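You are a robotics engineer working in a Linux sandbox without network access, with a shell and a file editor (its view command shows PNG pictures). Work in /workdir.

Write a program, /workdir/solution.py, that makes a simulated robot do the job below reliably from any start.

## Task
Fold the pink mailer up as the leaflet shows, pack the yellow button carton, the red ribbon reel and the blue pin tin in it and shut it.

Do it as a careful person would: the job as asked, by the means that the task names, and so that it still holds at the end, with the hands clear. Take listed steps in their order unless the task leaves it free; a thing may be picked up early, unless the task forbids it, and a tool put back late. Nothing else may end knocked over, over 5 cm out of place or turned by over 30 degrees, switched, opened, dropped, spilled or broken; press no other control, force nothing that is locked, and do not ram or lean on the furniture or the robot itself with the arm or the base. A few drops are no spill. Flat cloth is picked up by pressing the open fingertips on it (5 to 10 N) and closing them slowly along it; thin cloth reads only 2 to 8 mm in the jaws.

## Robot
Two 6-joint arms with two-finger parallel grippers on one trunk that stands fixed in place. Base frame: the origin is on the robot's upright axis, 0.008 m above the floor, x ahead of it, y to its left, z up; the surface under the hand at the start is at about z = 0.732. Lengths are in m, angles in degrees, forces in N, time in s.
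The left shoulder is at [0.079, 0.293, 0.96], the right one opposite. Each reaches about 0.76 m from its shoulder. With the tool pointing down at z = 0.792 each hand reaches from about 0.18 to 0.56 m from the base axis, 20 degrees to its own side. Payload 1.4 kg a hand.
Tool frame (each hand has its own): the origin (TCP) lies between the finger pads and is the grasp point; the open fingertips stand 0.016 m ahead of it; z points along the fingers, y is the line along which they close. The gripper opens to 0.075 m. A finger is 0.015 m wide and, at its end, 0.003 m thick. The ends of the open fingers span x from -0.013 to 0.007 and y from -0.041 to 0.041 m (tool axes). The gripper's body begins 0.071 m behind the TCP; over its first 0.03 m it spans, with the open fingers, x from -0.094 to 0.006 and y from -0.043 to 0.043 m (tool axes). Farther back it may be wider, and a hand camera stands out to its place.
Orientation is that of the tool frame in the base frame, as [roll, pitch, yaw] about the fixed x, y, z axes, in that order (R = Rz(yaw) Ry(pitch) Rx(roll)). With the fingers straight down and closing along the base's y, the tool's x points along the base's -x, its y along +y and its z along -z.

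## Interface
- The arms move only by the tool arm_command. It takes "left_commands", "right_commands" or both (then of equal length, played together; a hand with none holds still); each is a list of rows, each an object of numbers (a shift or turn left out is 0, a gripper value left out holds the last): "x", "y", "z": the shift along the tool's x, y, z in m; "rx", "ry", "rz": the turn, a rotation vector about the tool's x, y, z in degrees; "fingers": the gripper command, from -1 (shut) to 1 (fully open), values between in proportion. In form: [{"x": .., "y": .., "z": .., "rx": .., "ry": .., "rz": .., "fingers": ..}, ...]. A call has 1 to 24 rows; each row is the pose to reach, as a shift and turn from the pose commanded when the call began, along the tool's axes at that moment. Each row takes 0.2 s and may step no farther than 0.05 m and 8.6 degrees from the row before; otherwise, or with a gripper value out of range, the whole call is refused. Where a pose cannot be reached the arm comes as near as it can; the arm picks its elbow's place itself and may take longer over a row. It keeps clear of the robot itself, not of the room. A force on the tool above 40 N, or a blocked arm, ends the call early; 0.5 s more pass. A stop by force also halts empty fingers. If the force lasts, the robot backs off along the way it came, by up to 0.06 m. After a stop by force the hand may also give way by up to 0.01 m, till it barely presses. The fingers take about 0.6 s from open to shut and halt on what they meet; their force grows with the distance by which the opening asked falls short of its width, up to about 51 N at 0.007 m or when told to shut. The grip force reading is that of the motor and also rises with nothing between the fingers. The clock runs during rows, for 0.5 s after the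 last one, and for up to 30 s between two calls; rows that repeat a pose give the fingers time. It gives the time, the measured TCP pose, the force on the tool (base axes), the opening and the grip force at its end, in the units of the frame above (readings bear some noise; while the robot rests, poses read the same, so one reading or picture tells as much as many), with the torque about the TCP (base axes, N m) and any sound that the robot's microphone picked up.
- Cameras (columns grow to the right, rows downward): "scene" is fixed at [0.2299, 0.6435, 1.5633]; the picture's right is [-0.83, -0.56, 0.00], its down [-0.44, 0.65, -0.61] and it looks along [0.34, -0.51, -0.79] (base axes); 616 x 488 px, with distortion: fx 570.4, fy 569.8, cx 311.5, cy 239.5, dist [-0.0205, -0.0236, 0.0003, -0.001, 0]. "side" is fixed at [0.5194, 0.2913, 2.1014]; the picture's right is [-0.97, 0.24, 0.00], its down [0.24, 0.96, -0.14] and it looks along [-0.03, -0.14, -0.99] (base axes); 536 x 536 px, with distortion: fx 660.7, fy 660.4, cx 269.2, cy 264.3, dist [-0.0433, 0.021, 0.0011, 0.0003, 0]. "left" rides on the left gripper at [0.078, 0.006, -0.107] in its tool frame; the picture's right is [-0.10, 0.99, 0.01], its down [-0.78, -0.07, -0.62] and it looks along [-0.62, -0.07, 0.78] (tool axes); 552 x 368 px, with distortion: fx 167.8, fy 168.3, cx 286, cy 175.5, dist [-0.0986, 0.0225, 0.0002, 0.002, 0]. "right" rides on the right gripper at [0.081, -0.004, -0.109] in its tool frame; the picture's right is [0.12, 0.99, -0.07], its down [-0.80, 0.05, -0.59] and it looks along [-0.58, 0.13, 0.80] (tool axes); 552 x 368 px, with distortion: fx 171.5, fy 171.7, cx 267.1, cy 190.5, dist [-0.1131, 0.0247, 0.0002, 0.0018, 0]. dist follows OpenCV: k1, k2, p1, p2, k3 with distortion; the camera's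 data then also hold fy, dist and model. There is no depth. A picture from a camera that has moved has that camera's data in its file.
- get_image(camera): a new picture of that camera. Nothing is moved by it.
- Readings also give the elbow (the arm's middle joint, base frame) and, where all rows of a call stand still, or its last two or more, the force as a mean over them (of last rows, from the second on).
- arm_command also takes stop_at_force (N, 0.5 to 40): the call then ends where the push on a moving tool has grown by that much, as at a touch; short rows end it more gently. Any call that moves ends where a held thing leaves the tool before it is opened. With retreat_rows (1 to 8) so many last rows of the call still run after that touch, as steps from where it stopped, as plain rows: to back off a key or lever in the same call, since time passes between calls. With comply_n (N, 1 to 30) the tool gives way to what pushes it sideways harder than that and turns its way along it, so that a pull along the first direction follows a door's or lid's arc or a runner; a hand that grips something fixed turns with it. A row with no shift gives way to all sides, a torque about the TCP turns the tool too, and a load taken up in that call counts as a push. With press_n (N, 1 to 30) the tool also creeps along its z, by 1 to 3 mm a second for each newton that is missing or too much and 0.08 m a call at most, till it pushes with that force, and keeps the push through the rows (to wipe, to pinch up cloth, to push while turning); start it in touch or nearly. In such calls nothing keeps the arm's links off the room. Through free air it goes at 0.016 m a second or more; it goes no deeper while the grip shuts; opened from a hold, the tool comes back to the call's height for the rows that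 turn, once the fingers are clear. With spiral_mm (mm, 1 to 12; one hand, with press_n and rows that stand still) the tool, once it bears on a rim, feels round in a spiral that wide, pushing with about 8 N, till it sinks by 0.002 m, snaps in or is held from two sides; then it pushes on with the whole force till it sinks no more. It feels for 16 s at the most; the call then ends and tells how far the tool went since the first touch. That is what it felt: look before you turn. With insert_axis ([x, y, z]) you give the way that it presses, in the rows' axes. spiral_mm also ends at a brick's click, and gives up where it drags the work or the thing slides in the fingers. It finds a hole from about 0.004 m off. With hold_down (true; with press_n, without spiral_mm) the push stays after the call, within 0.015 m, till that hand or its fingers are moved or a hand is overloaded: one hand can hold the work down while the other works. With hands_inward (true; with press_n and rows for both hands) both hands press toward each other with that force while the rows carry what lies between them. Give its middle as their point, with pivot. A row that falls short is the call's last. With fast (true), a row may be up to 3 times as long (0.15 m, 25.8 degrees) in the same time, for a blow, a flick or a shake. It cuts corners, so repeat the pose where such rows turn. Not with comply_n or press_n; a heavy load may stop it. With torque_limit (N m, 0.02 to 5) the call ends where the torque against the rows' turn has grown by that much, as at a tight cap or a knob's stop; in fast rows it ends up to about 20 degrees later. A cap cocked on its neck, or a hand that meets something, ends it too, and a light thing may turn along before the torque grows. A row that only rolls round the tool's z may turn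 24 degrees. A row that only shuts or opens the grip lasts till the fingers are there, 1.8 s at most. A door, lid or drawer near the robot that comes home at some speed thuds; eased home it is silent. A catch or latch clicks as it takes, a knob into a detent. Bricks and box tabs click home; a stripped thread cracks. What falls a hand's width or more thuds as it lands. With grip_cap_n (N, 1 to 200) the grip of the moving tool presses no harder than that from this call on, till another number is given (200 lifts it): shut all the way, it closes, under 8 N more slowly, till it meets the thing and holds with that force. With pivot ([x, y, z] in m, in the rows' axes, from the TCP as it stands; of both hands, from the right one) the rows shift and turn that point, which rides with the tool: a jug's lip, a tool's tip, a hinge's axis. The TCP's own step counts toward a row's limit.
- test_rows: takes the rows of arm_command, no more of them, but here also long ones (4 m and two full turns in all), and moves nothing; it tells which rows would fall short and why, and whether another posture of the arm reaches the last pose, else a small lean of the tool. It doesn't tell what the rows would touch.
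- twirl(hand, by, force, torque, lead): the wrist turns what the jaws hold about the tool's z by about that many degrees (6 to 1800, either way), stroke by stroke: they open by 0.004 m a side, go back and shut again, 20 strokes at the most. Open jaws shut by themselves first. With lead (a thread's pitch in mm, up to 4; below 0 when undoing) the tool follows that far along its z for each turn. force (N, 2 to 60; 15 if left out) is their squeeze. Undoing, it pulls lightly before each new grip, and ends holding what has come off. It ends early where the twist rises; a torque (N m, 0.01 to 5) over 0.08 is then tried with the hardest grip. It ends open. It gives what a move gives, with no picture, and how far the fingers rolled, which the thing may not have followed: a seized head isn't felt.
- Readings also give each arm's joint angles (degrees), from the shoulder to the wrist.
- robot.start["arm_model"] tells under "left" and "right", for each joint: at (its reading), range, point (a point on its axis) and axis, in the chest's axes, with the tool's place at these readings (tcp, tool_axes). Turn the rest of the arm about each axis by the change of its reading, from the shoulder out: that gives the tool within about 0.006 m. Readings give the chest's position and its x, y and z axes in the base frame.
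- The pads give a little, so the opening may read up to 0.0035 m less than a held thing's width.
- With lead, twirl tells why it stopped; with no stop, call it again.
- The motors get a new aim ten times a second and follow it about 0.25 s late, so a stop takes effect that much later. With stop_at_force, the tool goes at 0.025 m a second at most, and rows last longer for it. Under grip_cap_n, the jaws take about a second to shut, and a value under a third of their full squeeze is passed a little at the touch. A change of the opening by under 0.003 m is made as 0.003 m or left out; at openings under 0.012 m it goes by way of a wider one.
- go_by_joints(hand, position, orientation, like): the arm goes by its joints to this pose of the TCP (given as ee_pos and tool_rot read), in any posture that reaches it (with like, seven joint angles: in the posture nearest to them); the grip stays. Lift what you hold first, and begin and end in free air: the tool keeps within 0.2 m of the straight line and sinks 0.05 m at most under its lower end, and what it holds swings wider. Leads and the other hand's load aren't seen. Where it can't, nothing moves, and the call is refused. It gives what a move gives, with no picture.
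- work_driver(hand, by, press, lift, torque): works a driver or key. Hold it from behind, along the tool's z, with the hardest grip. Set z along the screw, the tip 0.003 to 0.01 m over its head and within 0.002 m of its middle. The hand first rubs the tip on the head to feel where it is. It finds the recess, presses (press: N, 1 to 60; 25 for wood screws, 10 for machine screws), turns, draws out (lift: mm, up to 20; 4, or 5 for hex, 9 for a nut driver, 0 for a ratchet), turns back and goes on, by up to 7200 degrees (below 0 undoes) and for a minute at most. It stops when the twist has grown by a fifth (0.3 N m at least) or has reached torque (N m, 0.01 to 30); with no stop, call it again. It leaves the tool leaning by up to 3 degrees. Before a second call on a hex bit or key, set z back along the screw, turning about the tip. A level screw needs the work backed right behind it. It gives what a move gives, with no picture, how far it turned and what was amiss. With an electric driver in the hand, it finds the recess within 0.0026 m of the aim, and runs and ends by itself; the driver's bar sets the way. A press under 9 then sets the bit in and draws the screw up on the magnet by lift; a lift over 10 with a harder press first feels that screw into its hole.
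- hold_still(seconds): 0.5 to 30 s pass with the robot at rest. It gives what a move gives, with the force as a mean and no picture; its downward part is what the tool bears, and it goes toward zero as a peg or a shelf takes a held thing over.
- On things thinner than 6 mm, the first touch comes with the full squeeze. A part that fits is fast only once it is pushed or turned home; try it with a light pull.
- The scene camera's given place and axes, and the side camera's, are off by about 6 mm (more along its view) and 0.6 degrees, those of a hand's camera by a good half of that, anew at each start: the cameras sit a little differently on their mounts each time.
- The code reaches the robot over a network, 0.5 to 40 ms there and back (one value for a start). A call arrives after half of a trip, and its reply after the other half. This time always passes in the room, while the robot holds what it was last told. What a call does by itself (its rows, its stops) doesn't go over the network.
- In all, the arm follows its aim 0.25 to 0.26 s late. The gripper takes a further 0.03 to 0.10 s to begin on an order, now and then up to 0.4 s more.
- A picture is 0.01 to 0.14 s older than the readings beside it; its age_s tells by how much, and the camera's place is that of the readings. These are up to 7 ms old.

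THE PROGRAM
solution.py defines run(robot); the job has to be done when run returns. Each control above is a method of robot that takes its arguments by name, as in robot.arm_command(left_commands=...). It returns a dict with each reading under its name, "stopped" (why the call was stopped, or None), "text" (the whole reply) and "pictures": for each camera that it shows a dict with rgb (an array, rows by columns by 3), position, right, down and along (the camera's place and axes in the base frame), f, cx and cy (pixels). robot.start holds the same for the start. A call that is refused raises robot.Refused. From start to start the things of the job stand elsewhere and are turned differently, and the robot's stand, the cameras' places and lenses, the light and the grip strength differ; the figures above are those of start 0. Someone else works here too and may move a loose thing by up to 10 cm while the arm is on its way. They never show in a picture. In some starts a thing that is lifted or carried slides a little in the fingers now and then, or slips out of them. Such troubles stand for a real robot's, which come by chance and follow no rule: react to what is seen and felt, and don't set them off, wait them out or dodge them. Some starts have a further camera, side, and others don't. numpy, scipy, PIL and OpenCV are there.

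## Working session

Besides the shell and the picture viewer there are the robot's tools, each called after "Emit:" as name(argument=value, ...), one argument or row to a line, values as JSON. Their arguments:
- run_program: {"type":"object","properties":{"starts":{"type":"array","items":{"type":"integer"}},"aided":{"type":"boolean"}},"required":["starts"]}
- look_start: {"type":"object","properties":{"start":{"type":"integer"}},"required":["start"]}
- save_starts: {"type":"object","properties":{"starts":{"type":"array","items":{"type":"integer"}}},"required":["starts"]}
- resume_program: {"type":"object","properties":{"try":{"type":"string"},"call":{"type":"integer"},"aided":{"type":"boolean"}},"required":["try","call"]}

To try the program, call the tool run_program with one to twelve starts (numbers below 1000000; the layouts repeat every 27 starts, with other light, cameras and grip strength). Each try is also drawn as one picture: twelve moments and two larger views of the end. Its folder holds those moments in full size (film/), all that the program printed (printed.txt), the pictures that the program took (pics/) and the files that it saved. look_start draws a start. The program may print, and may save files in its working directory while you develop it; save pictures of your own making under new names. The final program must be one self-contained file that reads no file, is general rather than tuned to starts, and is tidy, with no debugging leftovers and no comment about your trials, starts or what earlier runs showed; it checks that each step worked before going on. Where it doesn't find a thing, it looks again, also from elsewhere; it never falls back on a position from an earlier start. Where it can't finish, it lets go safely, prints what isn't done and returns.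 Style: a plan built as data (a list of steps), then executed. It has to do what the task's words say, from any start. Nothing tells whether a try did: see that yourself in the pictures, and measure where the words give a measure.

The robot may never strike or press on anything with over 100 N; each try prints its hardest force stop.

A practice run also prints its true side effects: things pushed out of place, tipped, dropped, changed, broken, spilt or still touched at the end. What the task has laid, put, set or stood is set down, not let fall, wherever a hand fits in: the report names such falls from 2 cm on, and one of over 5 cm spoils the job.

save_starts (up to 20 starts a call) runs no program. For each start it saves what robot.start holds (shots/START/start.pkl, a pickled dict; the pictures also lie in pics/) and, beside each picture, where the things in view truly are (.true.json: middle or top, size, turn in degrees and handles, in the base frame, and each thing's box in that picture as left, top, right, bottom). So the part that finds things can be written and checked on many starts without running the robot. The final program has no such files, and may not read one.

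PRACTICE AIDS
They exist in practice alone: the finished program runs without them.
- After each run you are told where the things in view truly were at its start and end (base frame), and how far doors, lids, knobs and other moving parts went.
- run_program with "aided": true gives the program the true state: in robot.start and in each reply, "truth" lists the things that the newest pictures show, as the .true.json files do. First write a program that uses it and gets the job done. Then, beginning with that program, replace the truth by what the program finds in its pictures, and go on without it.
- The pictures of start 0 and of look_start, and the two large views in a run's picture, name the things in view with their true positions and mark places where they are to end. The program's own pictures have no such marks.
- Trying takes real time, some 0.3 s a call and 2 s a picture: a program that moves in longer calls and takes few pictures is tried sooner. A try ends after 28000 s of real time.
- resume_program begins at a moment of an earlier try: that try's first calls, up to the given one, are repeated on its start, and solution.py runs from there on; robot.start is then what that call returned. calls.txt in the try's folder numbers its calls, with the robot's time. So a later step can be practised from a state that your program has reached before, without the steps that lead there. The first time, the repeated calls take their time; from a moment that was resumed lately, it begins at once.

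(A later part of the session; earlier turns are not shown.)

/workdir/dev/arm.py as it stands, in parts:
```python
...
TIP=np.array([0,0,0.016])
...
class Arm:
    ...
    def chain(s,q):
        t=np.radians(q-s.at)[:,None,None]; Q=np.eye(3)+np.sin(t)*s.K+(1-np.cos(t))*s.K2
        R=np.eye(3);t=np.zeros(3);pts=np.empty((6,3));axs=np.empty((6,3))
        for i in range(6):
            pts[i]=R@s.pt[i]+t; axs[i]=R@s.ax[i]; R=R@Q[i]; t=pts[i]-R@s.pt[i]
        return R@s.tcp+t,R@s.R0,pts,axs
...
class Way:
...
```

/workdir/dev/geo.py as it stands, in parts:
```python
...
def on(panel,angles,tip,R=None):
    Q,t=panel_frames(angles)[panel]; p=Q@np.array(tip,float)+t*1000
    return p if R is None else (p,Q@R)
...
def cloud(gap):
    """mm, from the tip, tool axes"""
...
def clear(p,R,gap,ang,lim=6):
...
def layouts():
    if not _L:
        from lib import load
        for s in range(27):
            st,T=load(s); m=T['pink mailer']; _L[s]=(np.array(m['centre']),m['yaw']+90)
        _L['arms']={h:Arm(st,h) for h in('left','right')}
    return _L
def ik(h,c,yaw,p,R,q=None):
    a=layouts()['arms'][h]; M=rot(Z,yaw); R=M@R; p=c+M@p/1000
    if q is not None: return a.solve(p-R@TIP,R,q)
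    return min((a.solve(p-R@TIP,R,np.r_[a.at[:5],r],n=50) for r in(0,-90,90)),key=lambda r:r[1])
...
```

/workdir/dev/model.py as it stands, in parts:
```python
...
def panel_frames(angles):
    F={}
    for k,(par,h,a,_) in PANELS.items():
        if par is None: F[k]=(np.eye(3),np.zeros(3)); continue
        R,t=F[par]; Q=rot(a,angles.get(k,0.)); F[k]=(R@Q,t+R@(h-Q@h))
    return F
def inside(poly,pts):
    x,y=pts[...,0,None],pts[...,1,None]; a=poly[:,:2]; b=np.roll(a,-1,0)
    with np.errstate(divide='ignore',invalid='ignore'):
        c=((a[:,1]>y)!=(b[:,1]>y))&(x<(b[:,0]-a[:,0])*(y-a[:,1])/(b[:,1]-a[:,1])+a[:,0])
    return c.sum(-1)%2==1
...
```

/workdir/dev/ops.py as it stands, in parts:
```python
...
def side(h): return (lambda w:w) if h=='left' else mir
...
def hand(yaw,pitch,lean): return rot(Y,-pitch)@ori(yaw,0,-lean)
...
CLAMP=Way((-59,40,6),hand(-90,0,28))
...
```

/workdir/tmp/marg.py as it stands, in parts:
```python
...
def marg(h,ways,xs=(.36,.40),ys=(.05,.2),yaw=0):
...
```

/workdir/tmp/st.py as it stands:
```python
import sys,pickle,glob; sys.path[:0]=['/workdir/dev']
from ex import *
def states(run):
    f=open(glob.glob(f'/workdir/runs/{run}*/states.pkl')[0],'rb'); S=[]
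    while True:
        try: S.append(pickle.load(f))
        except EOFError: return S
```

```bash
cd /workdir && cat dev/model.py dev/geo.py dev/kin.py && cat tmp/dry.py tmp/tl.py tmp/marg.py show.sh
```

```text
import numpy as np, cv2
from scipy.spatial.transform import Rotation as Rot
from kin import rot
HALF=0.0015
def mirror(pts): return [(u,-v) for u,v in pts]
def symmetric(pts): return pts+mirror(pts)[::-1]
# name: parent, hinge point, hinge axis, outline in mm (open at the hinge)
def die_cut():
    P={'base':(None,(0,0),(1,0),symmetric([(-59,93.3),(59,93.3)])),
       'front':('base',(-59,0),(0,1),symmetric([(-59,90),(-121.3,90),(-121.3,10.5),(-113.8,7.5),(-110.6,1)])),
       'back':('base',(59,0),(0,-1),symmetric([(59,90),(122.2,90)])),
       'lid':('back',(122.2,0),(0,-1),symmetric([(122.2,82),(236.8,82)])),
       'tuck':('lid',(236.8,0),(0,-1),symmetric([(236.8,77),(273,76.6),(282.5,73.3),(289.8,66.5),(293.2,57)]))}
    for n,s in(('L',1),('R',-1)):
        f=(lambda p:p) if s>0 else mirror
        P['fear'+n]=('front',(0,90*s),(s,0),f([(-62.5,90),(-62.5,139.5),(-66,143),(-103.6,143),(-117.7,118),(-119.3,90)]))
        P['bear'+n]=('back',(0,90*s),(s,0),f([(62.5,90),(62.5,139.5),(66,143),(104.5,143),(118.5,118),(120.3,90)]))
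        P['outer'+n]=('base',(0,93.3*s),(s,0),f([(-60.5,93.3),(-60.5,156.4),(60.5,156.4),(60.5,93.3)]))
        P['top'+n]=('outer'+n,(0,156.4*s),(s,0),f([(-56,156.4),(-56,163),(56,163),(56,156.4)]))
        P['inner'+n]=('top'+n,(0,163*s),(s,0),f([(-56,163),(-53.4,222.7),(53.4,222.7),(56,163)]))
        P['wing'+n]=('lid',(0,82*s),(s,0),f([(125,82),(127,92),(133.5,103.3),(147,118),(172.6,134.6),(211.6,134.6),(229.8,82)]))
    return {k:(p,np.array([*h,0])/1e3,np.array([*a,0.]),np.c_[np.array(o)/1e3,np.zeros(len(o))]) for k,(p,h,a,o) in P.items()}
PANELS=die_cut()
def panel_frames(angles):
    F={}
    for k,(par,h,a,_) in PANELS.items():
        if par is None: F[k]=(np.eye(3),np.zeros(3)); continue
        R,t=F[par]; Q=rot(a,angles.get(k,0.)); F[k]=(R@Q,t+R@(h-Q@h))
    return F
def inside(poly,pts):
    x,y=pts[...,0,None],pts[...,1,None]; a=poly[:,:2]; b=np.roll(a,-1,0)
    with np.errstate(divide='ignore',invalid='ignore'):
        c=((a[:,1]>y)!=(b[:,1]>y))&(x<(b[:,0]-a[:,0])*(y-a[:,1])/(b[:,1]-a[:,1])+a[:,0])
    return c.sum(-1)%2==1
def edge_samples(step=0.004):
    out=[]
    for k,(_,_,_,o) in PANELS.items():
        for a,b in zip(o,np.roll(o,-1,0)):
            L=np.linalg.norm(b-a)
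            if L<0.005: continue
            n=np.cross(b-a,[0,0,1])/L
            if inside(o,(a+b)/2+n*5e-4): n=-n
            m=max(1,int(L/step))
            for t in (np.arange(m)+.5)/m:
                p=a+t*(b-a); free=not any(inside(q[3],p+n*0.001) for q in PANELS.values())
                slit=free and any(inside(q[3],p+n*0.006) for q in PANELS.values())
                tab=k.startswith('inner') and abs(n[1])>.9 and 0.015<abs(p[0])<0.045
                if not tab: out.append((k,p,n,free,slit))
    return [np.array(c) for c in zip(*out)]
def project(cam,P):
    d=np.asarray(P,float)-cam['position']
    z=d@cam['along']; zz=np.maximum(z,1e-3); x=d@cam['right']/zz; y=d@cam['down']/zz
    k1,k2,p1,p2,k3=cam.get('dist',[0]*5)
    r=np.minimum(x*x+y*y,9); g=1+k1*r+k2*r*r+k3*r**3
    xd=x*g+2*p1*x*y+p2*(r+2*x*x); yd=y*g+p1*(r+2*y*y)+2*p2*x*y
    q=np.stack([cam['f']*xd+cam['cx'],cam.get('fy',cam['f'])*yd+cam['cy']],-1)
    return np.where(((z>0.01)&(r<9))[...,None],q,-1e3)
def moved(cam,R,p):
    c=dict(cam); c['position']=p; c['right'],c['down'],c['along']=R.T; return c
def camR(cam):
    return Rot.from_matrix(np.stack([cam['right'],cam['down'],cam['along']],1)).as_matrix()
def sample(img,q):
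    q=np.asarray(q,np.float32); s=q.shape[:-1]; q=q.reshape(-1,s[-1],2)
    return cv2.remap(img,q[...,0],q[...,1],cv2.INTER_LINEAR,borderMode=cv2.BORDER_REPLICATE).reshape(s+img.shape[2:])
import sys,pickle; sys.path[:0]=['/workdir/dev','/workdir/tmp']
from arm import *
DOWN=Rm([180,0,180])
def ori(yaw=0,pu=0,pv=0): return rot(X,pv)@rot(Y,-pu)@rot(Z,yaw)@DOWN
def on(panel,angles,tip,R=None):
    Q,t=panel_frames(angles)[panel]; p=Q@np.array(tip,float)+t*1000
    return p if R is None else (p,Q@R)
def flat_hand(deg,cam=1):
    """hand lying in the sheet, pointing at deg from +u; cam=1: camera to the left of that"""
    d=rot(Z,deg)@X; x=cam*np.cross(Z,d); return np.stack([x,np.cross(d,x),d],1)
def cloud(gap):
    """mm, from the tip, tool axes"""
    P=[];L=[]
    for s in(-1,1):
        for b in np.linspace(0,87,16):
            for t in np.linspace(0,1,5):
                for y in(0,2.5+(min(b,50)*.3)*(1-.7*t)): P.append((3+b*.04-t*(6+b*.7),s*(gap/2+y),-b)); L.append('f+' if s>0 else 'f-')
    for x in np.linspace(-94,6,9):
        for y in np.linspace(-43,43,8):
            for z in(-87,-102,-117): P.append((x,y,z)); L.append('body')
    for z in np.linspace(-117,-215,9):
        for t in np.arange(12)*np.pi/6: P.append((-44+31*np.cos(t),31*np.sin(t),z)); L.append('motor')
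    for x in np.linspace(-10,85,10): P.append((x,0,-138)); L.append('stalk')
    for d in np.r_[np.eye(3),-np.eye(3)]*16: P.append(np.array([88,0,-134])+d); L.append('cam')
    return np.array(P,float),np.array(L)
def clear(p,R,gap,ang,lim=6):
    P,L=cloud(gap); P=P@R.T+p; out={}
    for k,(Q,t) in panel_frames(ang).items():
        q=(P-t*1000)@Q; o=PANELS[k][3][:,:2]*1000; a=o; b=np.roll(o,-1,0)-a
        s=np.clip(((q[:,None,:2]-a)*b).sum(-1)/(b*b).sum(-1),0,1); e=np.linalg.norm(q[:,None,:2]-a-s[...,None]*b,axis=-1).min(1)
        d=np.hypot(np.where(inside(o,q),0,e),q[:,2])-1.5
        for l in set(L[d<lim]): out[f'{l}>{k}']=round(d[L==l].min())
    for l in('body','motor','cam'):
        z=P[L==l,2].min()
        if z<40: out[l+' z']=round(z)
    return out
_L={}
def layouts():
    if not _L:
        from lib import load
        for s in range(27):
            st,T=load(s); m=T['pink mailer']; _L[s]=(np.array(m['centre']),m['yaw']+90)
        _L['arms']={h:Arm(st,h) for h in('left','right')}
    return _L
def ik(h,c,yaw,p,R,q=None):
    a=layouts()['arms'][h]; M=rot(Z,yaw); R=M@R; p=c+M@p/1000
    if q is not None: return a.solve(p-R@TIP,R,q)
    return min((a.solve(p-R@TIP,R,np.r_[a.at[:5],r],n=50) for r in(0,-90,90)),key=lambda r:r[1])
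def reach(h,poses,yaws=(0,15),xs=(.32,.36,.40,.44,.47),ys=(.04,.12,.2,.26)):
    for y in ys:
        row=[]
        for yaw in yaws:
            for x in xs:
                q=None; worst=(0,0,''); low=1
                for i,(p,R) in enumerate(poses):
                    q,e=ik(h,np.array([x,y,.74]),yaw,p,R,q); a=layouts()['arms'][h]
                    lim=''.join(str(j+1) for j in range(6) if min(q[j]-a.rng[j,0],a.rng[j,1]-q[j])<2.1)
                    worst=max(worst,(e,i,lim)); low=min(low,a.chain(q)[2][3:5,0].min())
                row.append('%9s'%(('ok' if low>.18 else 'x%.2f'%low) if worst[0]<.002 else '%d@%d:%s'%(worst[0]*1000,*worst[1:])))
            row.append('|')
        print('y',y,*row)
import numpy as np
from scipy.spatial.transform import Rotation as Rot
def Rm(rpy): return Rot.from_euler('xyz',rpy,degrees=True).as_matrix()
def rpy(R): return Rot.from_matrix(R).as_euler('xyz',degrees=True).tolist()
def rot(axis,deg):
    a=np.asarray(axis,float); a=a/np.linalg.norm(a); t=np.radians(deg)
    K=np.array([[0,-a[2],a[1]],[a[2],0,-a[0]],[-a[1],a[0],0]])
    return np.eye(3)+np.sin(t)*K+(1-np.cos(t))*K@K
class Kin:
    def __init__(s,start,side):
        m=start['arm_model'][side]; ix=[0,1,3,4,5,6]
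        C=np.array(start['chest axes']).T; c=np.array(start['chest position'])
        s.at=np.array(m['at'])[ix]; s.rng=np.array(m['range'])[ix]
        s.pt=np.array(m['point'])[ix]@C.T+c; s.ax=np.array(m['axis'])[ix]@C.T
        s.tcp=C@m['tcp']+c; s.R=Rm(start[side+'_tool_rot'])
    def fk(s,q,full=False):
        R=np.eye(3);t=np.zeros(3);pts=[];axs=[]
        for i in range(6):
            pts.append(R@s.pt[i]+t);axs.append(R@s.ax[i])
            Q=rot(s.ax[i],q[i]-s.at[i]); t=t+R@(s.pt[i]-Q@s.pt[i]); R=R@Q
        p=R@s.tcp+t
        if full: return p,R@s.R,np.array(pts),np.array(axs)
        return p,R@s.R
    def ik(s,p,R,q=None,n=40):
        q=np.array(s.at if q is None else q,float)
        for _ in range(n):
            pp,RR,pts,axs=s.fk(q,True)
            e=np.r_[p-pp,0.2*Rot.from_matrix(R@RR.T).as_rotvec()]
            if np.linalg.norm(e)<2e-4: break
            J=np.r_[np.cross(axs,pp-pts).T,0.2*axs.T]
            d=np.degrees(np.linalg.solve(J.T@J+1e-4*np.eye(6),J.T@e)); d*=min(1,25/np.abs(d).max())
            q=np.clip(q+d,s.rng[:,0],s.rng[:,1])
        return q,np.linalg.norm(e)
import sys,os,pickle,runpy; sys.path[:0]=['/workdir/dev','/workdir/tmp']
import ex,arm,numpy as np
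from lib import load
os.chdir('/tmp')
class Rb:
    start=pickle.load(open('/workdir/runs/005_start7/out.pkl','rb'))[0]
if len(sys.argv)>1: Rb.start['clock']=float(open(f'/workdir/runs/{sys.argv[1]}_start7/calls.txt').read().split('\n')[int(sys.argv[2])-1].split()[1])
def play(s,tracks,**kw):
    for h,tr in tracks.items():
        a=s.arm[h]
        for q,_,l in tr:
            m=np.minimum(q+l-a.rng[:,0],a.rng[:,1]-q-l); x=a.chain(q)[2][3:5]
            if m.min()<2.5 or (x[:,0]<.19).any(): print('near limit',h,q.round(),x[:,0].round(2),a.way.p.round()); break
        a.goal,a.gap,a.load=tr[-1]; a.q=a.goal.copy(); a.width=max(a.gap,2.4)
    return True
ex.Ex.play=play; ex.Ex.look=ex.Ex.snap=ex.Ex.wait=ex.Ex.log=ex.Ex.settle=lambda *a,**k:None
class D(dict):
    def get(s,k,d=None): return d
ex.Ex.ang=property(lambda s:D(s.__dict__.get("ang",{})),lambda s,v:None)
if len(sys.argv)>1: ex.Ex.truth=ex.Ex.take=lambda *a,**k:None
try: runpy.run_path('/workdir/solution.py')['run'](Rb()); print('dry ok')
except RuntimeError as e:
    import traceback; print(e,[f.lineno for f in traceback.extract_tb(e.__traceback__) if 'solution' in f.filename])
import sys; sys.path[:0]=['/workdir/dev','/workdir/tmp']
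from st import *
S=states(sys.argv[1]); t0=float(sys.argv[2]); K=sys.argv[3:]
out=[];last=None
for d in S:
    T={SHORT.get(t['name'].replace('pink mailer ','')):t for t in d['last'].get('truth',[])}
    r=tuple(round(T[k]['now'],1) if k in T else None for k in K)
    if r!=last and d['last']['clock']>=t0: out.append(f"{d['last']['clock']:.0f}:"+','.join('-' if x is None else str(x) for x in r)); last=r
print(' '.join(out))
import sys; sys.path[:0]=['/workdir/dev','/workdir/tmp']
from ops import *
import ops
def marg(h,ways,xs=(.36,.40),ys=(.05,.2),yaw=0):
    a=geo.layouts()['arms'][h]; out=[]
    for y in ys:
        for x in xs:
            q=None; worst=(99,0,0); E=0; low=1; step=0
            for i,w in enumerate(side(h)(ways)):
                q2,e=geo.ik(h,np.array([x,y,.74]),yaw,w.p,w.R,q); step=max(step,0 if q is None else abs(q2-q).max()); q=q2
                m=np.minimum(q-a.rng[:,0],a.rng[:,1]-q); worst=min(worst,(m.min(),m.argmin()+1,i)); E=max(E,e); low=min(low,a.chain(q)[2][3:5,0].min())
            out.append('%3.0f J%d@%d'%worst+f' s{step:.0f}'+(f' E{E*1000:.0f}' if E>.002 else '')+(f' x{low:.2f}' if low<.2 else ''))
    return ' |'.join('%-22s'%o for o in out)
#!/bin/bash
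cd /workdir; d=${3:-$(./last.sh)}; echo $d; python3 - $d <<'P' | cut -c1-${2:-190} | uniq | tail -${1:-40}
import sys,re
C=[(float(l.split()[1]),l.split()[0]) for l in open(sys.argv[1]+'/calls.txt') if l[0].isdigit()]
for l in open(sys.argv[1]+'/log.txt'): print(re.sub(r'@([\d.]+)',lambda m:'#'+min(C,key=lambda c:abs(c[0]-float(m[1])))[1],l.rstrip()))
P
ls $d/s0*.png >/dev/null 2>&1 && python3 tmp/mont.py tmp/a.png 2 520 $d/s0*.png; date +%H:%M
```

```bash
cd /workdir && ls runs/081_start7 runs/081_start7/film runs/081_start7/pics | head -80; cat runs/081_start7/log.txt | cut -c1-170 | tail -50; ls start0/pics; cat tmp/mont.py tmp/crop.py
```

```text
runs/081_start7:
calls.txt
film
film.png
log.txt
pics
printed.txt
s001_in_side.png
s002_in_left.png
solution.py
states.pkl

runs/081_start7/film:
00_258s.png
01_289s.png
02_305s.png
03_340s.png
04_377s.png
05_399s.png
06_426s.png
07_429s.png
08_454s.png
09_498s.png
10_525s.png
11_538s.png

runs/081_start7/pics:
369_right.json
369_right.png
370_scene.json
370_scene.png
371_side.json
371_side.png
372_left.json
372_left.png
373_right.json
373_right.png
388_scene.json
388_scene.png
389_side.json
389_side.png
390_left.json
390_left.png
391_right.json
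391_right.png
412_scene.json
412_scene.png
413_side.json
413_side.png
414_left.json
414_left.png
415_right.json
415_right.png
448_scene.json
448_scene.png
449_side.json
449_side.png
450_left.json
450_left.png
451_right.json
451_right.png
476_side.json
476_side.png
477_left.json
477_left.png
483_scene.json
483_scene.png
484_side.json
484_side.png
485_left.json
485_left.png
486_right.json
486_right.png
resumed 400.7 400.8
 @400.8 c 6,4,0 11,0  | l 1,191,132 e1,1,2 F-1,-1,-2 g1
 @400.8 c 6,4,0 11,0  | l 1,191,132 e1,1,2 F-1,-1,-2 g1
clamp @408.2 c -1,0,0 11,0 back=89 | l -59,41,5 e0,1,-1 F-3,1,0 g2
shift @409.7 c -2,2,0 1,0  | l -61,43,5 e-2,3,-2 F-3,3,2 g2
seat @412.5 c -2,2,0 1,0  | l -62,44,4 e-3,4,-2 F-0,1,15 g2
tuck @418.9 c 0,0,0 1,0  | r 61,-43,188 e-2,2,-3 F0,-1,3 g2
EXTRA {'the left forearm leant on something, up to 8 N': ''}
rolled @421.8 c 2,-2,0 0,0 back=87 lid=-4 tuck=86 | r 64,-47,178 e-1,-2,-1 F-1,-1,3 g2
EXTRA {'the left forearm leant on something, up to 23 N': ''}
rel @429.1 c 8,-4,0 1,0 tuck=80 | r 31,-107,216 e1,-0,3 F2,2,-1 g24
EXTRA {'the left forearm leant on something, up to 4 N': ''}
wing40 [ 0.  1. -1.] @436.6 c 8,-4,0 1,0 wingR=56 | r 35,-115,130 e-3,0,-0 F5,-3,-1 g0
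100 [1. 1. 0.] @440.1 c 8,-4,0 1,0 wingR=101 | r 25,-79,132 e4,-1,2 F2,-2,-1 g0
152 [-1.  1.  0.] @446.3 c 8,-4,0 1,0 wingR=144 | r 41,-49,131 e2,-1,1 F-1,-2,2 g0
rel @454.1 c 8,-4,0 1,0 wingR=68 | r 24,-152,140 e2,0,-0 F-3,1,1 g0
clamp @468.6 c 1,0,1 1,1 back=89 lid=-1 | r -59,-41,6 e0,-1,-0 F-2,-1,-1 g2
seat @471.4 c 1,0,0 1,0  | r -60,-43,2 e-1,-3,-4 F1,-0,12 g2
wing40 [-3. -1.  0.] @478.8 c -1,0,2 1,1 back=91 wingL=26 | l 42,117,130 e4,2,-0 F6,3,-2 g0
100 [ 4.  0. -1.] @486.0 c -1,0,0 1,0 tuck=37 wingL=102 | l 17,77,129 e-4,-1,-1 F1,2,-1 g0
152 [ 3. -1. -0.] @490.1 c -1,0,0 1,0 lid=-5 wingL=144 | l 42,49,130 e2,1,-0 F-2,2,1 g0
rel @497.9 c -1,0,0 1,0 back=89 lid=-1 wingL=84 | l 24,153,140 e2,1,-0 F-4,-2,0 g0
(2, 60) [ 0. -1.  1.] @512.6 c -20,-1,0 -1,0 back=91 lid=2 tuck=48 | r 61,-9,180 e-1,-4,-8 F5,1,0 g59
(6, 80) [ 0. -1. -1.] @514.2 c -26,0,0 -1,0 lid=4 | r 51,-5,178 e1,0,2 F6,1,2 g59
(13, 100) [ 1. -1. -7.] @517.8 c -62,2,0 -7,0 lid=1 | r 34,-4,166 e-1,1,4 F-1,-0,0 g56
(24, 116) [1. 0. 0.] @521.3 c -68,2,0 -8,0  | r 16,-5,141 e-1,-0,-3 F5,2,0 g44
(24, 116) [0. 0. 0.] @522.6 c -68,2,0 -8,0  | r 10,-5,145 e-0,-0,-0 F5,1,0 g32
40 @523.9 c -95,5,0 -16,0 lid=4 | r -15,-12,118 e-4,-7,-10 F2,2,-0 g32
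56 @525.2 c -122,12,0 -17,0 lid=13 | r -26,-7,105 e-0,-2,-2 F2,2,1 g32
73 @526.5 c -155,39,4 -3,7 innerR=85 lid=17 topR=95 | r -31,2,87 e3,7,8 F1,1,2 g32
in @526.5 c -156,42,7 0,13 lid=15 | r -31,2,87 e3,7,8 F1,1,2 g32
open @528.1 c -154,41,13 3,21 lid=8 | r -57,-14,68 e1,-9,-9 F-1,-1,-0 g70
down @529.3 c -158,40,6 1,12  | r -55,-23,45 e6,-18,-12 F6,-3,6 g70
rel @535.7 c -157,41,6 1,12  | r -57,-6,120 e4,-1,2 F-2,-0,-2 g70
end @538.0 c -157,41,6 1,12  | r 3,-190,131 e3,-0,1 F-0,1,-3 g37
000_left.json
000_left.png
000_right.json
000_right.png
000_scene.json
000_scene.png
000_side.json
000_side.png
import sys,cv2,numpy as np
def mont(files,cols,w,out,labels=None):
    ims=[]
    for i,f in enumerate(files):
        im=cv2.imread(f) if isinstance(f,str) else f
        if im is None: im=np.zeros((10,10,3),np.uint8)
        s=w/im.shape[1]; im=cv2.resize(im,None,fx=s,fy=s,interpolation=cv2.INTER_AREA if s<1 else cv2.INTER_CUBIC)
        lab=labels[i] if labels else (f[-28:] if isinstance(f,str) else str(i))
        cv2.putText(im,lab,(3,14),0,0.45,(0,255,255),1)
        ims.append(im)
    h=max(i.shape[0] for i in ims)
    rows=(len(ims)+cols-1)//cols
    M=np.zeros((rows*h,cols*w,3),np.uint8)
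    for i,im in enumerate(ims):
        M[(i//cols)*h:(i//cols)*h+im.shape[0],(i%cols)*w:(i%cols)*w+min(w,im.shape[1])]=im[:,:w]
    cv2.imwrite(out,M)
if __name__=='__main__':
    mont(sys.argv[4:],int(sys.argv[2]),int(sys.argv[3]),sys.argv[1])
import sys,cv2,numpy as np
x0,y0,x1,y1,z=map(int,sys.argv[1:6])
cv2.imwrite('/workdir/tmp/a.png',np.hstack([cv2.resize(cv2.imread(f)[y0:y1,x0:x1],None,fx=z,fy=z,interpolation=cv2.INTER_CUBIC) for f in sys.argv[6:]]))
```

View /workdir/start0/pics/000_scene.png

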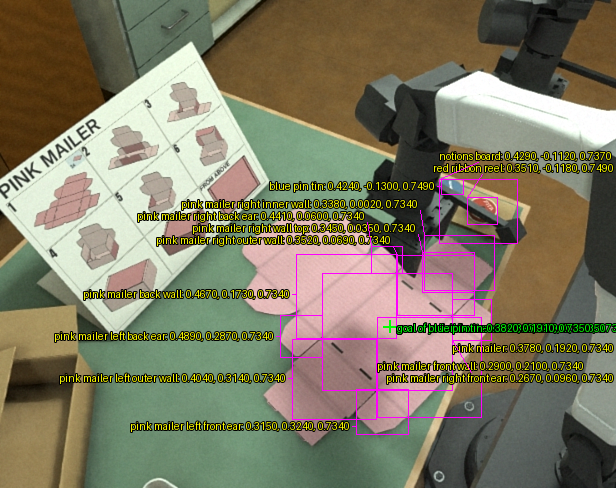

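```bash
cd /workdir && python3 tmp/mont.py tmp/a.png 2 560 runs/081_start7/pics/448_scene.png runs/081_start7/pics/450_left.png runs/081_start7/pics/388_scene.png runs/081_start7/pics/449_side.png
```

```text
(no output)
```

View /workdir/tmp/a.png

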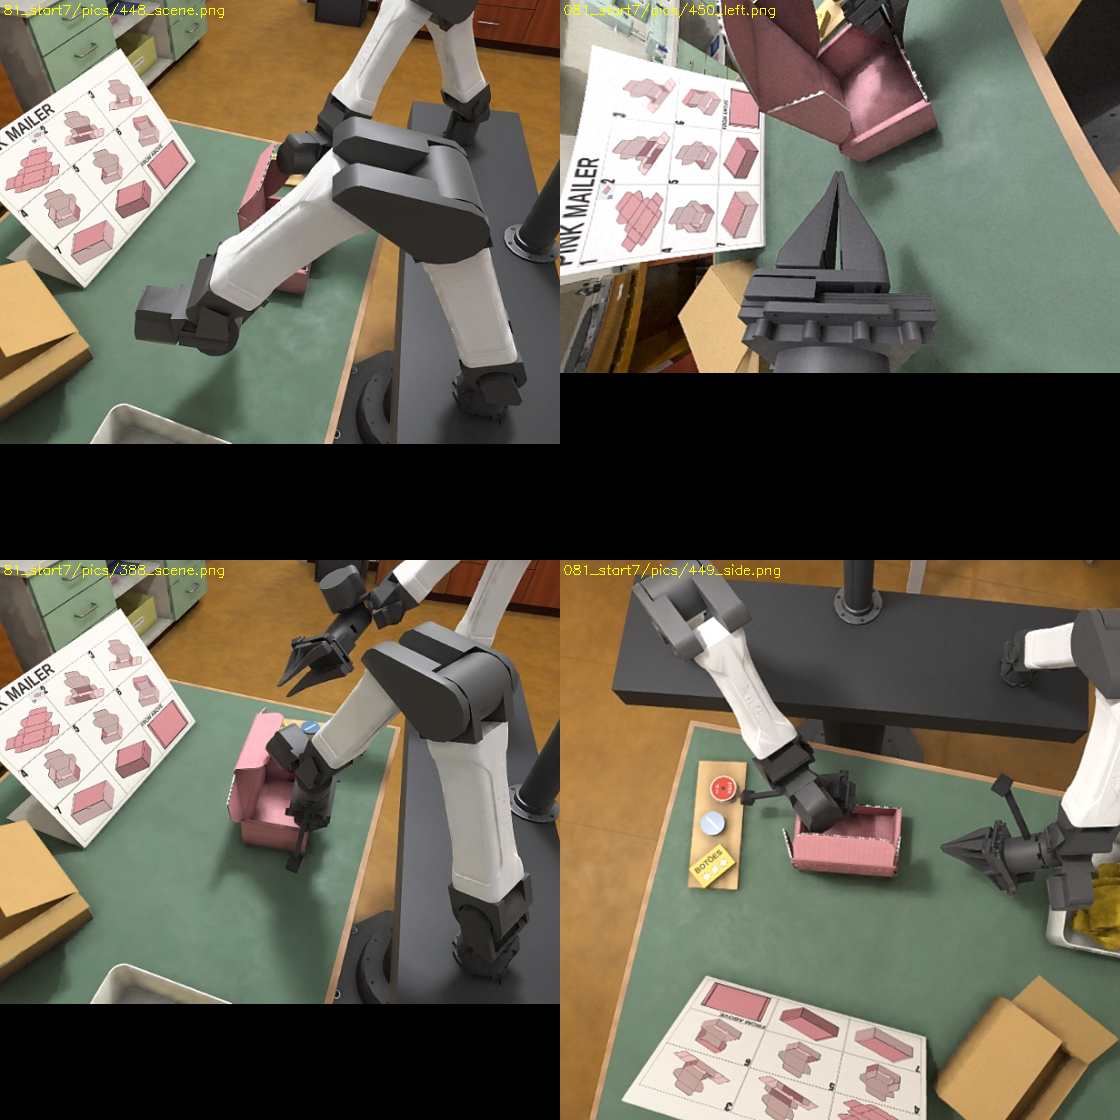

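```bash
cd /workdir && python3 tmp/tl.py 081 429 wingR wingL tuck lid | cut -c1-2500; python3 - <<'P'
import sys; sys.path[:0]=['/workdir/dev','/workdir/tmp']
from st import *
S=states('081')
for t in S[60]['last']['truth']: print(t)
P
```

```text
429:1.0,-,80.5,-3.7 433:1.0,-,-,-3.6 434:1.1,-,-,-3.6 435:17.9,-,-,-3.6 436:39.9,-,-,-3.6 437:56.4,-,-,-3.6 438:74.2,-,80.5,-3.6 439:83.9,-,80.5,-3.6 440:100.9,-,80.5,-3.6 441:116.5,-,80.5,-3.6 442:118.0,-,80.5,-3.6 442:118.3,-,80.5,-3.6 443:118.2,-,80.5,-3.6 444:126.5,-,80.5,-3.6 445:128.5,-,80.5,-3.6 446:140.3,-,80.5,-3.6 446:144.3,-,80.5,-3.6 454:68.2,-,-,-4.7 456:68.2,-,-,- 458:68.3,-0.1,-,-0.7 465:68.3,-0.1,-,- 475:-,-0.1,-,-1.7 476:-,7.0,-,-1.3 477:-,16.2,-,-0.3 478:-,26.1,-,0.0 479:-,26.5,-,0.0 480:-,61.9,-,0.1 481:-,61.7,-,0.1 482:-,72.2,30.4,0.1 483:-,74.2,30.5,0.1 484:-,76.3,30.6,0.1 484:-,78.2,30.9,0.1 485:-,101.8,36.8,-0.5 486:-,101.8,37.0,-0.5 487:-,116.6,38.1,-2.2 488:-,119.0,38.1,-2.2 489:-,130.2,38.1,-3.8 489:-,140.9,38.1,-5.0 490:-,143.8,38.1,-5.4 498:68.3,84.0,-,- 502:68.3,84.0,-,-1.0 507:68.3,84.0,38.2,-1.0 510:68.3,84.0,46.6,1.3 510:68.3,84.0,48.8,6.7 511:68.3,84.0,48.6,5.6 512:68.3,83.9,48.5,2.6 513:68.3,83.9,48.5,2.5 514:68.4,83.9,48.4,4.2 514:68.4,83.9,48.4,4.1 516:68.4,83.9,48.4,9.8 516:68.4,83.9,48.4,10.1 517:68.4,83.9,48.2,1.0 519:68.4,83.9,48.2,1.6 524:68.4,83.9,48.0,4.4 525:68.5,83.9,47.9,12.8 526:68.3,83.8,47.5,17.3 528:68.5,83.8,-,7.7 529:68.5,83.7,-,7.5 536:68.5,83.7,47.3,7.0
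{'name': 'pink mailer', 'centre': [0.384, 0.021, 0.741], 'size': [0.186, 0.118, 0.003], 'yaw': -89.0, 'tilt': 0, 'foot_top_z': [0.739, 0.743]}
{'name': 'yellow button carton', 'centre': [0.457, -0.227, 0.757], 'size': [0.075, 0.047, 0.016], 'yaw': 136.0, 'tilt': 0, 'foot_top_z': [0.749, 0.765]}
{'name': 'pink mailer inside', 'top': [0.388, 0.021, 0.743], 'size': [0.142, 0.091], 'yaw': -89.0}
{'name': 'red ribbon reel', 'centre': [0.307, -0.225, 0.758], 'size': [0.05, 0.05, 0.018], 'yaw': 7.0, 'tilt': 0, 'foot_top_z': [0.749, 0.767]}
{'name': 'blue pin tin', 'centre': [0.376, -0.238, 0.756], 'size': [0.046, 0.046, 0.015], 'yaw': 52.0, 'tilt': 0, 'foot_top_z': [0.749, 0.764]}
{'name': 'pink mailer front wall', 'centre': [0.325, 0.02, 0.772], 'moves': 'turns', 'axis': [-0.01, 1.0, 0.0], 'pivot': [0.325, 0.02, 0.741], 'now': 90.0, 'shut_open': [90.0, 0.0]}
{'name': 'pink mailer right inner wall', 'centre': [0.385, -0.066, 0.773], 'handles': [[0.385, -0.065, 0.75]], 'moves': 'turns', 'axis': [-1.0, -0.01, 0.0], 'pivot': [0.385, -0.066, 0.804], 'now': 90.2, 'shut_open': [90.0, 0.0]}
{'name': 'pink mailer right outer wall', 'centre': [0.386, -0.073, 0.773], 'moves': 'turns', 'axis': [-1.0, -0.01, 0.0], 'pivot': [0.386, -0.073, 0.741], 'now': 89.6, 'shut_open': [90.0, 0.0]}
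{'name': 'pink mailer right wall top', 'centre': [0.386, -0.07, 0.804], 'moves': 'turns', 'axis': [-1.0, -0.01, 0.0], 'pivot': [0.386, -0.073, 0.804], 'now': 89.2, 'shut_open': [90.0, 0.0]}
{'name': 'pink mailer left lid wing', 'centre': [0.422, 0.105, 0.863], 'handles': [[0.4, 0.108, 0.876]], 'moves': 'turns', 'axis': [0.04, 0.0, 1.0], 'pivot': [0.445, 0.103, 0.86], 'now': 84.0, 'shut_open': [90.0, 0.0]}
{'name': 'pink mailer back wall', 'centre': [0.444, 0.021, 0.773], 'moves': 'turns', 'axis': [0.01, -1.0, 0.0], 'pivot': [0.443, 0.021, 0.741], 'now': 89.2, 'shut_open': [90.0, 0.0]}
{'name': 'pink mailer left wall top', 'centre': [0.383, 0.111, 0.804], 'moves': 'turns', 'axis': [1.0, 0.01, 0.0], 'pivot': [0.383, 0.114, 0.804], 'now': 90.3, 'shut_open': [90.0, 0.0]}
{'name': 'pink mailer left inner wall', 'centre': [0.383, 0.107, 0.773], 'handles': [[0.383, 0.106, 0.75]], 'moves': 'turns', 'axis': [1.0, 0.01, 0.0], 'pivot': [0.383, 0.108, 0.804], 'now': 89.0, 'shut_open': [90.0, 0.0]}
{'name': 'pink mailer right lid wing', 'centre': [0.426, -0.07, 0.863], 'handles': [[0.406, -0.078, 0.876]], 'moves': 'turns', 'axis': [-0.04, 0.0, -1.0], 'pivot': [0.447, -0.061, 0.86], 'now': 68.3, 'shut_open': [90.0, 0.0]}
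{'name': 'pink mailer left outer wall', 'centre': [0.383, 0.114, 0.773], 'moves': 'turns', 'axis': [1.0, 0.01, 0.0], 'pivot': [0.383, 0.114, 0.741], 'now': 89.6, 'shut_open': [90.0, 0.0]}
{'name': 'pink mailer left back ear', 'centre': [0.416, 0.111, 0.772], 'handles': [[0.396, 0.111, 0.768]], 'moves': 'turns', 'axis': [0.01, 0.0, 1.0], 'pivot': [0.443, 0.111, 0.773], 'now': 89.5, 'shut_open': [90.0, 0.0]}
```

```bash
cd /workdir && cat > tmp/t1.py <<'P'
from marg import *
a=geo.layouts()['arms']['left']; print(a.rng.T, a.at); p,R,pts,axs=a.chain(a.at); print((pts-p)*1000, axs)
BOX=dict(front=90,back=89,**{k+c:90 for k in('outer','top','inner','fear','bear') for c in 'LR'})
def tw(t,lean,yaw=-90,r=26,v=48): return Way(on('tuck',dict(back=89,lid=-t/14,tuck=t*1.07),(236.8+r,v,0)),hand(yaw,t,lean))
for lean,r in((56,14),(66,20),(74,26),(85,32)):
  for yaw in(-90,):
    W=[tw(t,lean,yaw,r) for t in np.linspace(0,110,9)]
    for by in(0,-15):
        print(lean,yaw,by,marg('right',W,(.36,.40),(0,.1,.2),by))
    print([geo.clear(w.p,w.R,3,{**BOX,'lid':-t/14,'tuck':t*1.07}) for w,t in((W[0],0),(W[-1],110))])
P
cd tmp && python3 t1.py
```

```text
[[-148.  -88.    2.  -88.    2. -118.]
 [ 173.  118.  175.   88.  178.  118.]] [45.9 19.7 87.  72.3 91.  45.1]
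[[-212.   259.6  -35. ]
 [-198.1  245.2    5.9]
 [-136.1  181.1  254.4]
 [  39.1    0.2  241.3]
 [  67.5  -29.1  168. ]
 [  40.8   -0.7  132. ]] [[ 0.   0.  -1. ]
 [ 0.7  0.7  0. ]
 [ 0.7  0.7  0. ]
 [ 0.7  0.7  0. ]
 [ 0.7 -0.7  0. ]
 [-0.  -0.   1. ]]
56 -90 0   6 J4@6 s24 E7        |  6 J4@6 s23 E6        |  6 J4@7 s20 E6        |  6 J4@7 s19 E5        |  6 J4@7 s17 E3        |  6 J4@8 s17 E2       
56 -90 -15   6 J4@6 s23 E8 x0.19  |  6 J4@6 s22 E7        |  6 J4@6 s20 E6 x0.20  |  6 J4@7 s19 E6        |  6 J4@7 s17 E4        |  6 J4@8 s16 E3       
[{'f->tuck': 0, 'f+>tuck': -1}, {'f->tuck': 0, 'f+>tuck': -1}]
66 -90 0   6 J4@6 s22 E6        |  6 J4@6 s21 E5        |  6 J4@6 s17 E5        |  6 J4@7 s16 E4        |  6 J4@7 s14 E3        |  6 J4@8 s14          
66 -90 -15   6 J4@6 s21 E7 x0.19  |  6 J4@6 s19 E6        |  6 J4@6 s16 E6        |  6 J4@7 s16 E5        |  6 J4@7 s13 E3        |  6 J4@8 s13 E2       
[{'f->tuck': 0, 'f+>tuck': -1}, {'f->tuck': 0, 'f+>tuck': -1}]
74 -90 0   6 J4@6 s19 E5        |  6 J4@6 s18 E4        |  6 J4@6 s14 E4        |  6 J4@7 s14 E3        |  6 J4@7 s14           |  6 J4@8 s12          
74 -90 -15   6 J4@6 s18 E6        |  6 J4@6 s16 E5        |  6 J4@6 s14 E5        |  6 J4@6 s14 E4        |  6 J4@7 s13 E3        |  6 J4@7 s13          
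[{'f->tuck': 0, 'f+>tuck': 0}, {'f->tuck': 0, 'f+>tuck': 0}]
85 -90 0   6 J4@6 s16 E3        |  6 J4@6 s16           |  6 J4@6 s15 E2        |  6 J4@7 s15           |  6 J4@8 s14           |  9 J4@8 s13          
85 -90 -15   6 J4@5 s16 E5        |  6 J4@5 s16 E4        |  6 J4@5 s15 E4        |  6 J4@6 s15 E3        |  6 J4@7 s14           |  6 J4@8 s14          
[{'f->tuck': 0, 'f+>tuck': 0}, {'f->tuck': 0, 'f+>tuck': 0}]
```

```bash
cd /workdir && cat >> dev/geo.py <<'P'
def balls(a,q,gap):
    """world mm: centres, radii, labels of the whole arm"""
    p,R,pts,axs=a.chain(q); P,L=cloud(gap); P=P@R.T+(p+R@TIP)*1000; pts=pts*1000; r=[0]*len(P); P=list(P); L=list(L)
    for l,A,B,rad in(('j5',pts[4]-40*axs[4],pts[4]+30*axs[4],35),('link',pts[3],pts[4]+20*axs[4],30),('j4',pts[3]-15*axs[3],pts[3]+15*axs[3],35),('fore',pts[2],pts[3],35)):
        for x in np.linspace(A,B,10): P.append(x); L.append(l); r.append(rad)
    return np.array(P),np.array(r),np.array(L)
def arm_clear(h,c,yaw,w,ang,lim=10):
    a=layouts()['arms'][h]; q,e=ik(h,np.array(c),yaw,w.p,w.R); P,r,L=balls(a,q,w.gap); P=(P-np.array(c)*1000)@rot(Z,yaw); out={}
    for k,(Q,t) in panel_frames(ang).items():
        q=(P-t*1000)@Q; o=PANELS[k][3][:,:2]*1000; a=o; b=np.roll(o,-1,0)-a
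        s=np.clip(((q[:,None,:2]-a)*b).sum(-1)/(b*b).sum(-1),0,1); e=np.linalg.norm(q[:,None,:2]-a-s[...,None]*b,axis=-1).min(1)
        d=np.hypot(np.where(inside(o,q),0,e),q[:,2])-1.5-r
        for l in set(L[d<lim]): out[f'{l}>{k}']=round(d[L==l].min())
    return out
def between(c,yaw,wl,wr):
    A=[balls(layouts()['arms'][h],ik(h,np.array(c),yaw,w.p,w.R)[0],w.gap) for h,w in(('left',wl),('right',wr))]
    d=np.linalg.norm(A[0][0][:,None]-A[1][0],axis=-1)-A[0][1][:,None]-A[1][1]; i,j=np.unravel_index(d.argmin(),d.shape); return f'{A[0][2][i]}-{A[1][2][j]} {d.min():.0f}'
BOX=dict(front=90,back=89,**{k+c:90 for k in('outer','top','inner','fear','bear') for c in 'LR'})
P
cat > tmp/t1.py <<'P'
from marg import *
from geo import BOX,arm_clear,between
for c in((.38,.02,.74),(.38,.1,.74)):
  for C in(CLAMP,Way((-59,35,20),hand(-90,0,42)),Way((-59,40,30),hand(-90,0,46))):
    for h in('left','right'): print(c[1],h,C.p,arm_clear(h,c,0,side(h)(C),{**BOX,'tuck':70,'wingL':88,'wingR':88},25).__repr__().replace("'",''),marg(h,[C],(.38,),(c[1],)))
    w=Way(on('tuck',dict(back=89,lid=-28,tuck=110),(250,45,0)),hand(-90,80,56)); print('   ',between(c,0,C,mir(w)))
P
cd tmp && python3 t1.py | sed 's/f[+-]>\(front\|base\|fear.\|outer.\|bear.\): -\?[0-9]*,\? \?//g'
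```

```text
0.02 left [-59.  40.   6.] {body>front: 17, link>tuck: -7, j5>tuck: -18, body>fearL: 19, body>outerL: 17, f+>topL: 7, f->topL: 8, body>topL: 15, f+>innerL: 7, f->innerL: 8, body>innerL: 15, body>wingL: 24}  48 J3@0 s0           
0.02 right [-59.  40.   6.] {body>front: 17, j5>tuck: -16, body>fearR: 19, body>outerR: 17, f+>topR: 8, f->topR: 7, body>topR: 15, f+>innerR: 8, f->innerR: 7, body>innerR: 15, body>wingR: 24}  54 J3@0 s0           
    body-body 65
0.02 left [-59.  35.  20.] {body>front: 19, link>tuck: 10, j5>tuck: -1, body>fearL: 21, body>outerL: 17, f+>topL: 3, f->topL: 4, body>topL: 17, f+>innerL: 3, f->innerL: 4, body>innerL: 19, body>wingL: 23}  40 J3@0 s0           
0.02 right [-59.  35.  20.] {body>front: 19, j5>tuck: -2, body>fearR: 21, body>outerR: 17, f+>topR: 4, f->topR: 3, body>topR: 17, f+>innerR: 4, f->innerR: 3, body>innerR: 19, body>wingR: 23}  45 J3@0 s0           
    body-body 88
0.02 left [-59.  40.  30.] {link>tuck: 25, j5>tuck: 14, f+>topL: 2, f->topL: 3, f+>innerL: 2, f->innerL: 3, body>wingL: 23}  38 J3@0 s0           
0.02 right [-59.  40.  30.] {j5>tuck: 13, f+>topR: 3, f->topR: 2, f+>innerR: 3, f->innerR: 2, body>wingR: 23}  42 J3@0 s0           
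    body-body 102
0.1 left [-59.  40.   6.] {body>front: 17, link>tuck: -15, j5>tuck: -29, body>fearL: 19, body>outerL: 17, f+>topL: 7, f->topL: 8, body>topL: 15, f+>innerL: 7, f->innerL: 8, body>innerL: 15, body>wingL: 24, link>wingL: 21, j5>wingL: 16}  40 J3@0 s0           
0.1 right [-59.  40.   6.] {body>front: 17, j5>tuck: -8, body>fearR: 19, body>outerR: 17, f+>topR: 8, f->topR: 7, body>topR: 15, f+>innerR: 8, f->innerR: 7, body>innerR: 15, body>wingR: 24}  70 J3@0 s0           
    body-body 65
0.1 left [-59.  35.  20.] {body>front: 19, link>tuck: 11, j5>tuck: -1, body>fearL: 21, body>outerL: 17, f+>topL: 3, f->topL: 4, body>topL: 17, f+>innerL: 3, f->innerL: 4, body>innerL: 19, body>wingL: 23, link>wingL: 22, j5>wingL: 15}  36 J3@0 s0           
0.1 right [-59.  35.  20.] {body>front: 19, j5>tuck: 5, body>fearR: 21, body>outerR: 17, f+>topR: 4, f->topR: 3, body>topR: 17, f+>innerR: 4, f->innerR: 3, body>innerR: 19, body>wingR: 23}  58 J3@0 s0           
    body-body 88
0.1 left [-59.  40.  30.] {j5>tuck: 18, f+>topL: 2, f->topL: 3, f+>innerL: 2, f->innerL: 3, body>wingL: 23}  35 J3@0 s0           
0.1 right [-59.  40.  30.] {j5>tuck: 18, f+>topR: 3, f->topR: 2, f+>innerR: 3, f->innerR: 2, body>wingR: 23}  54 J3@0 s0           
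    body-body 102
```

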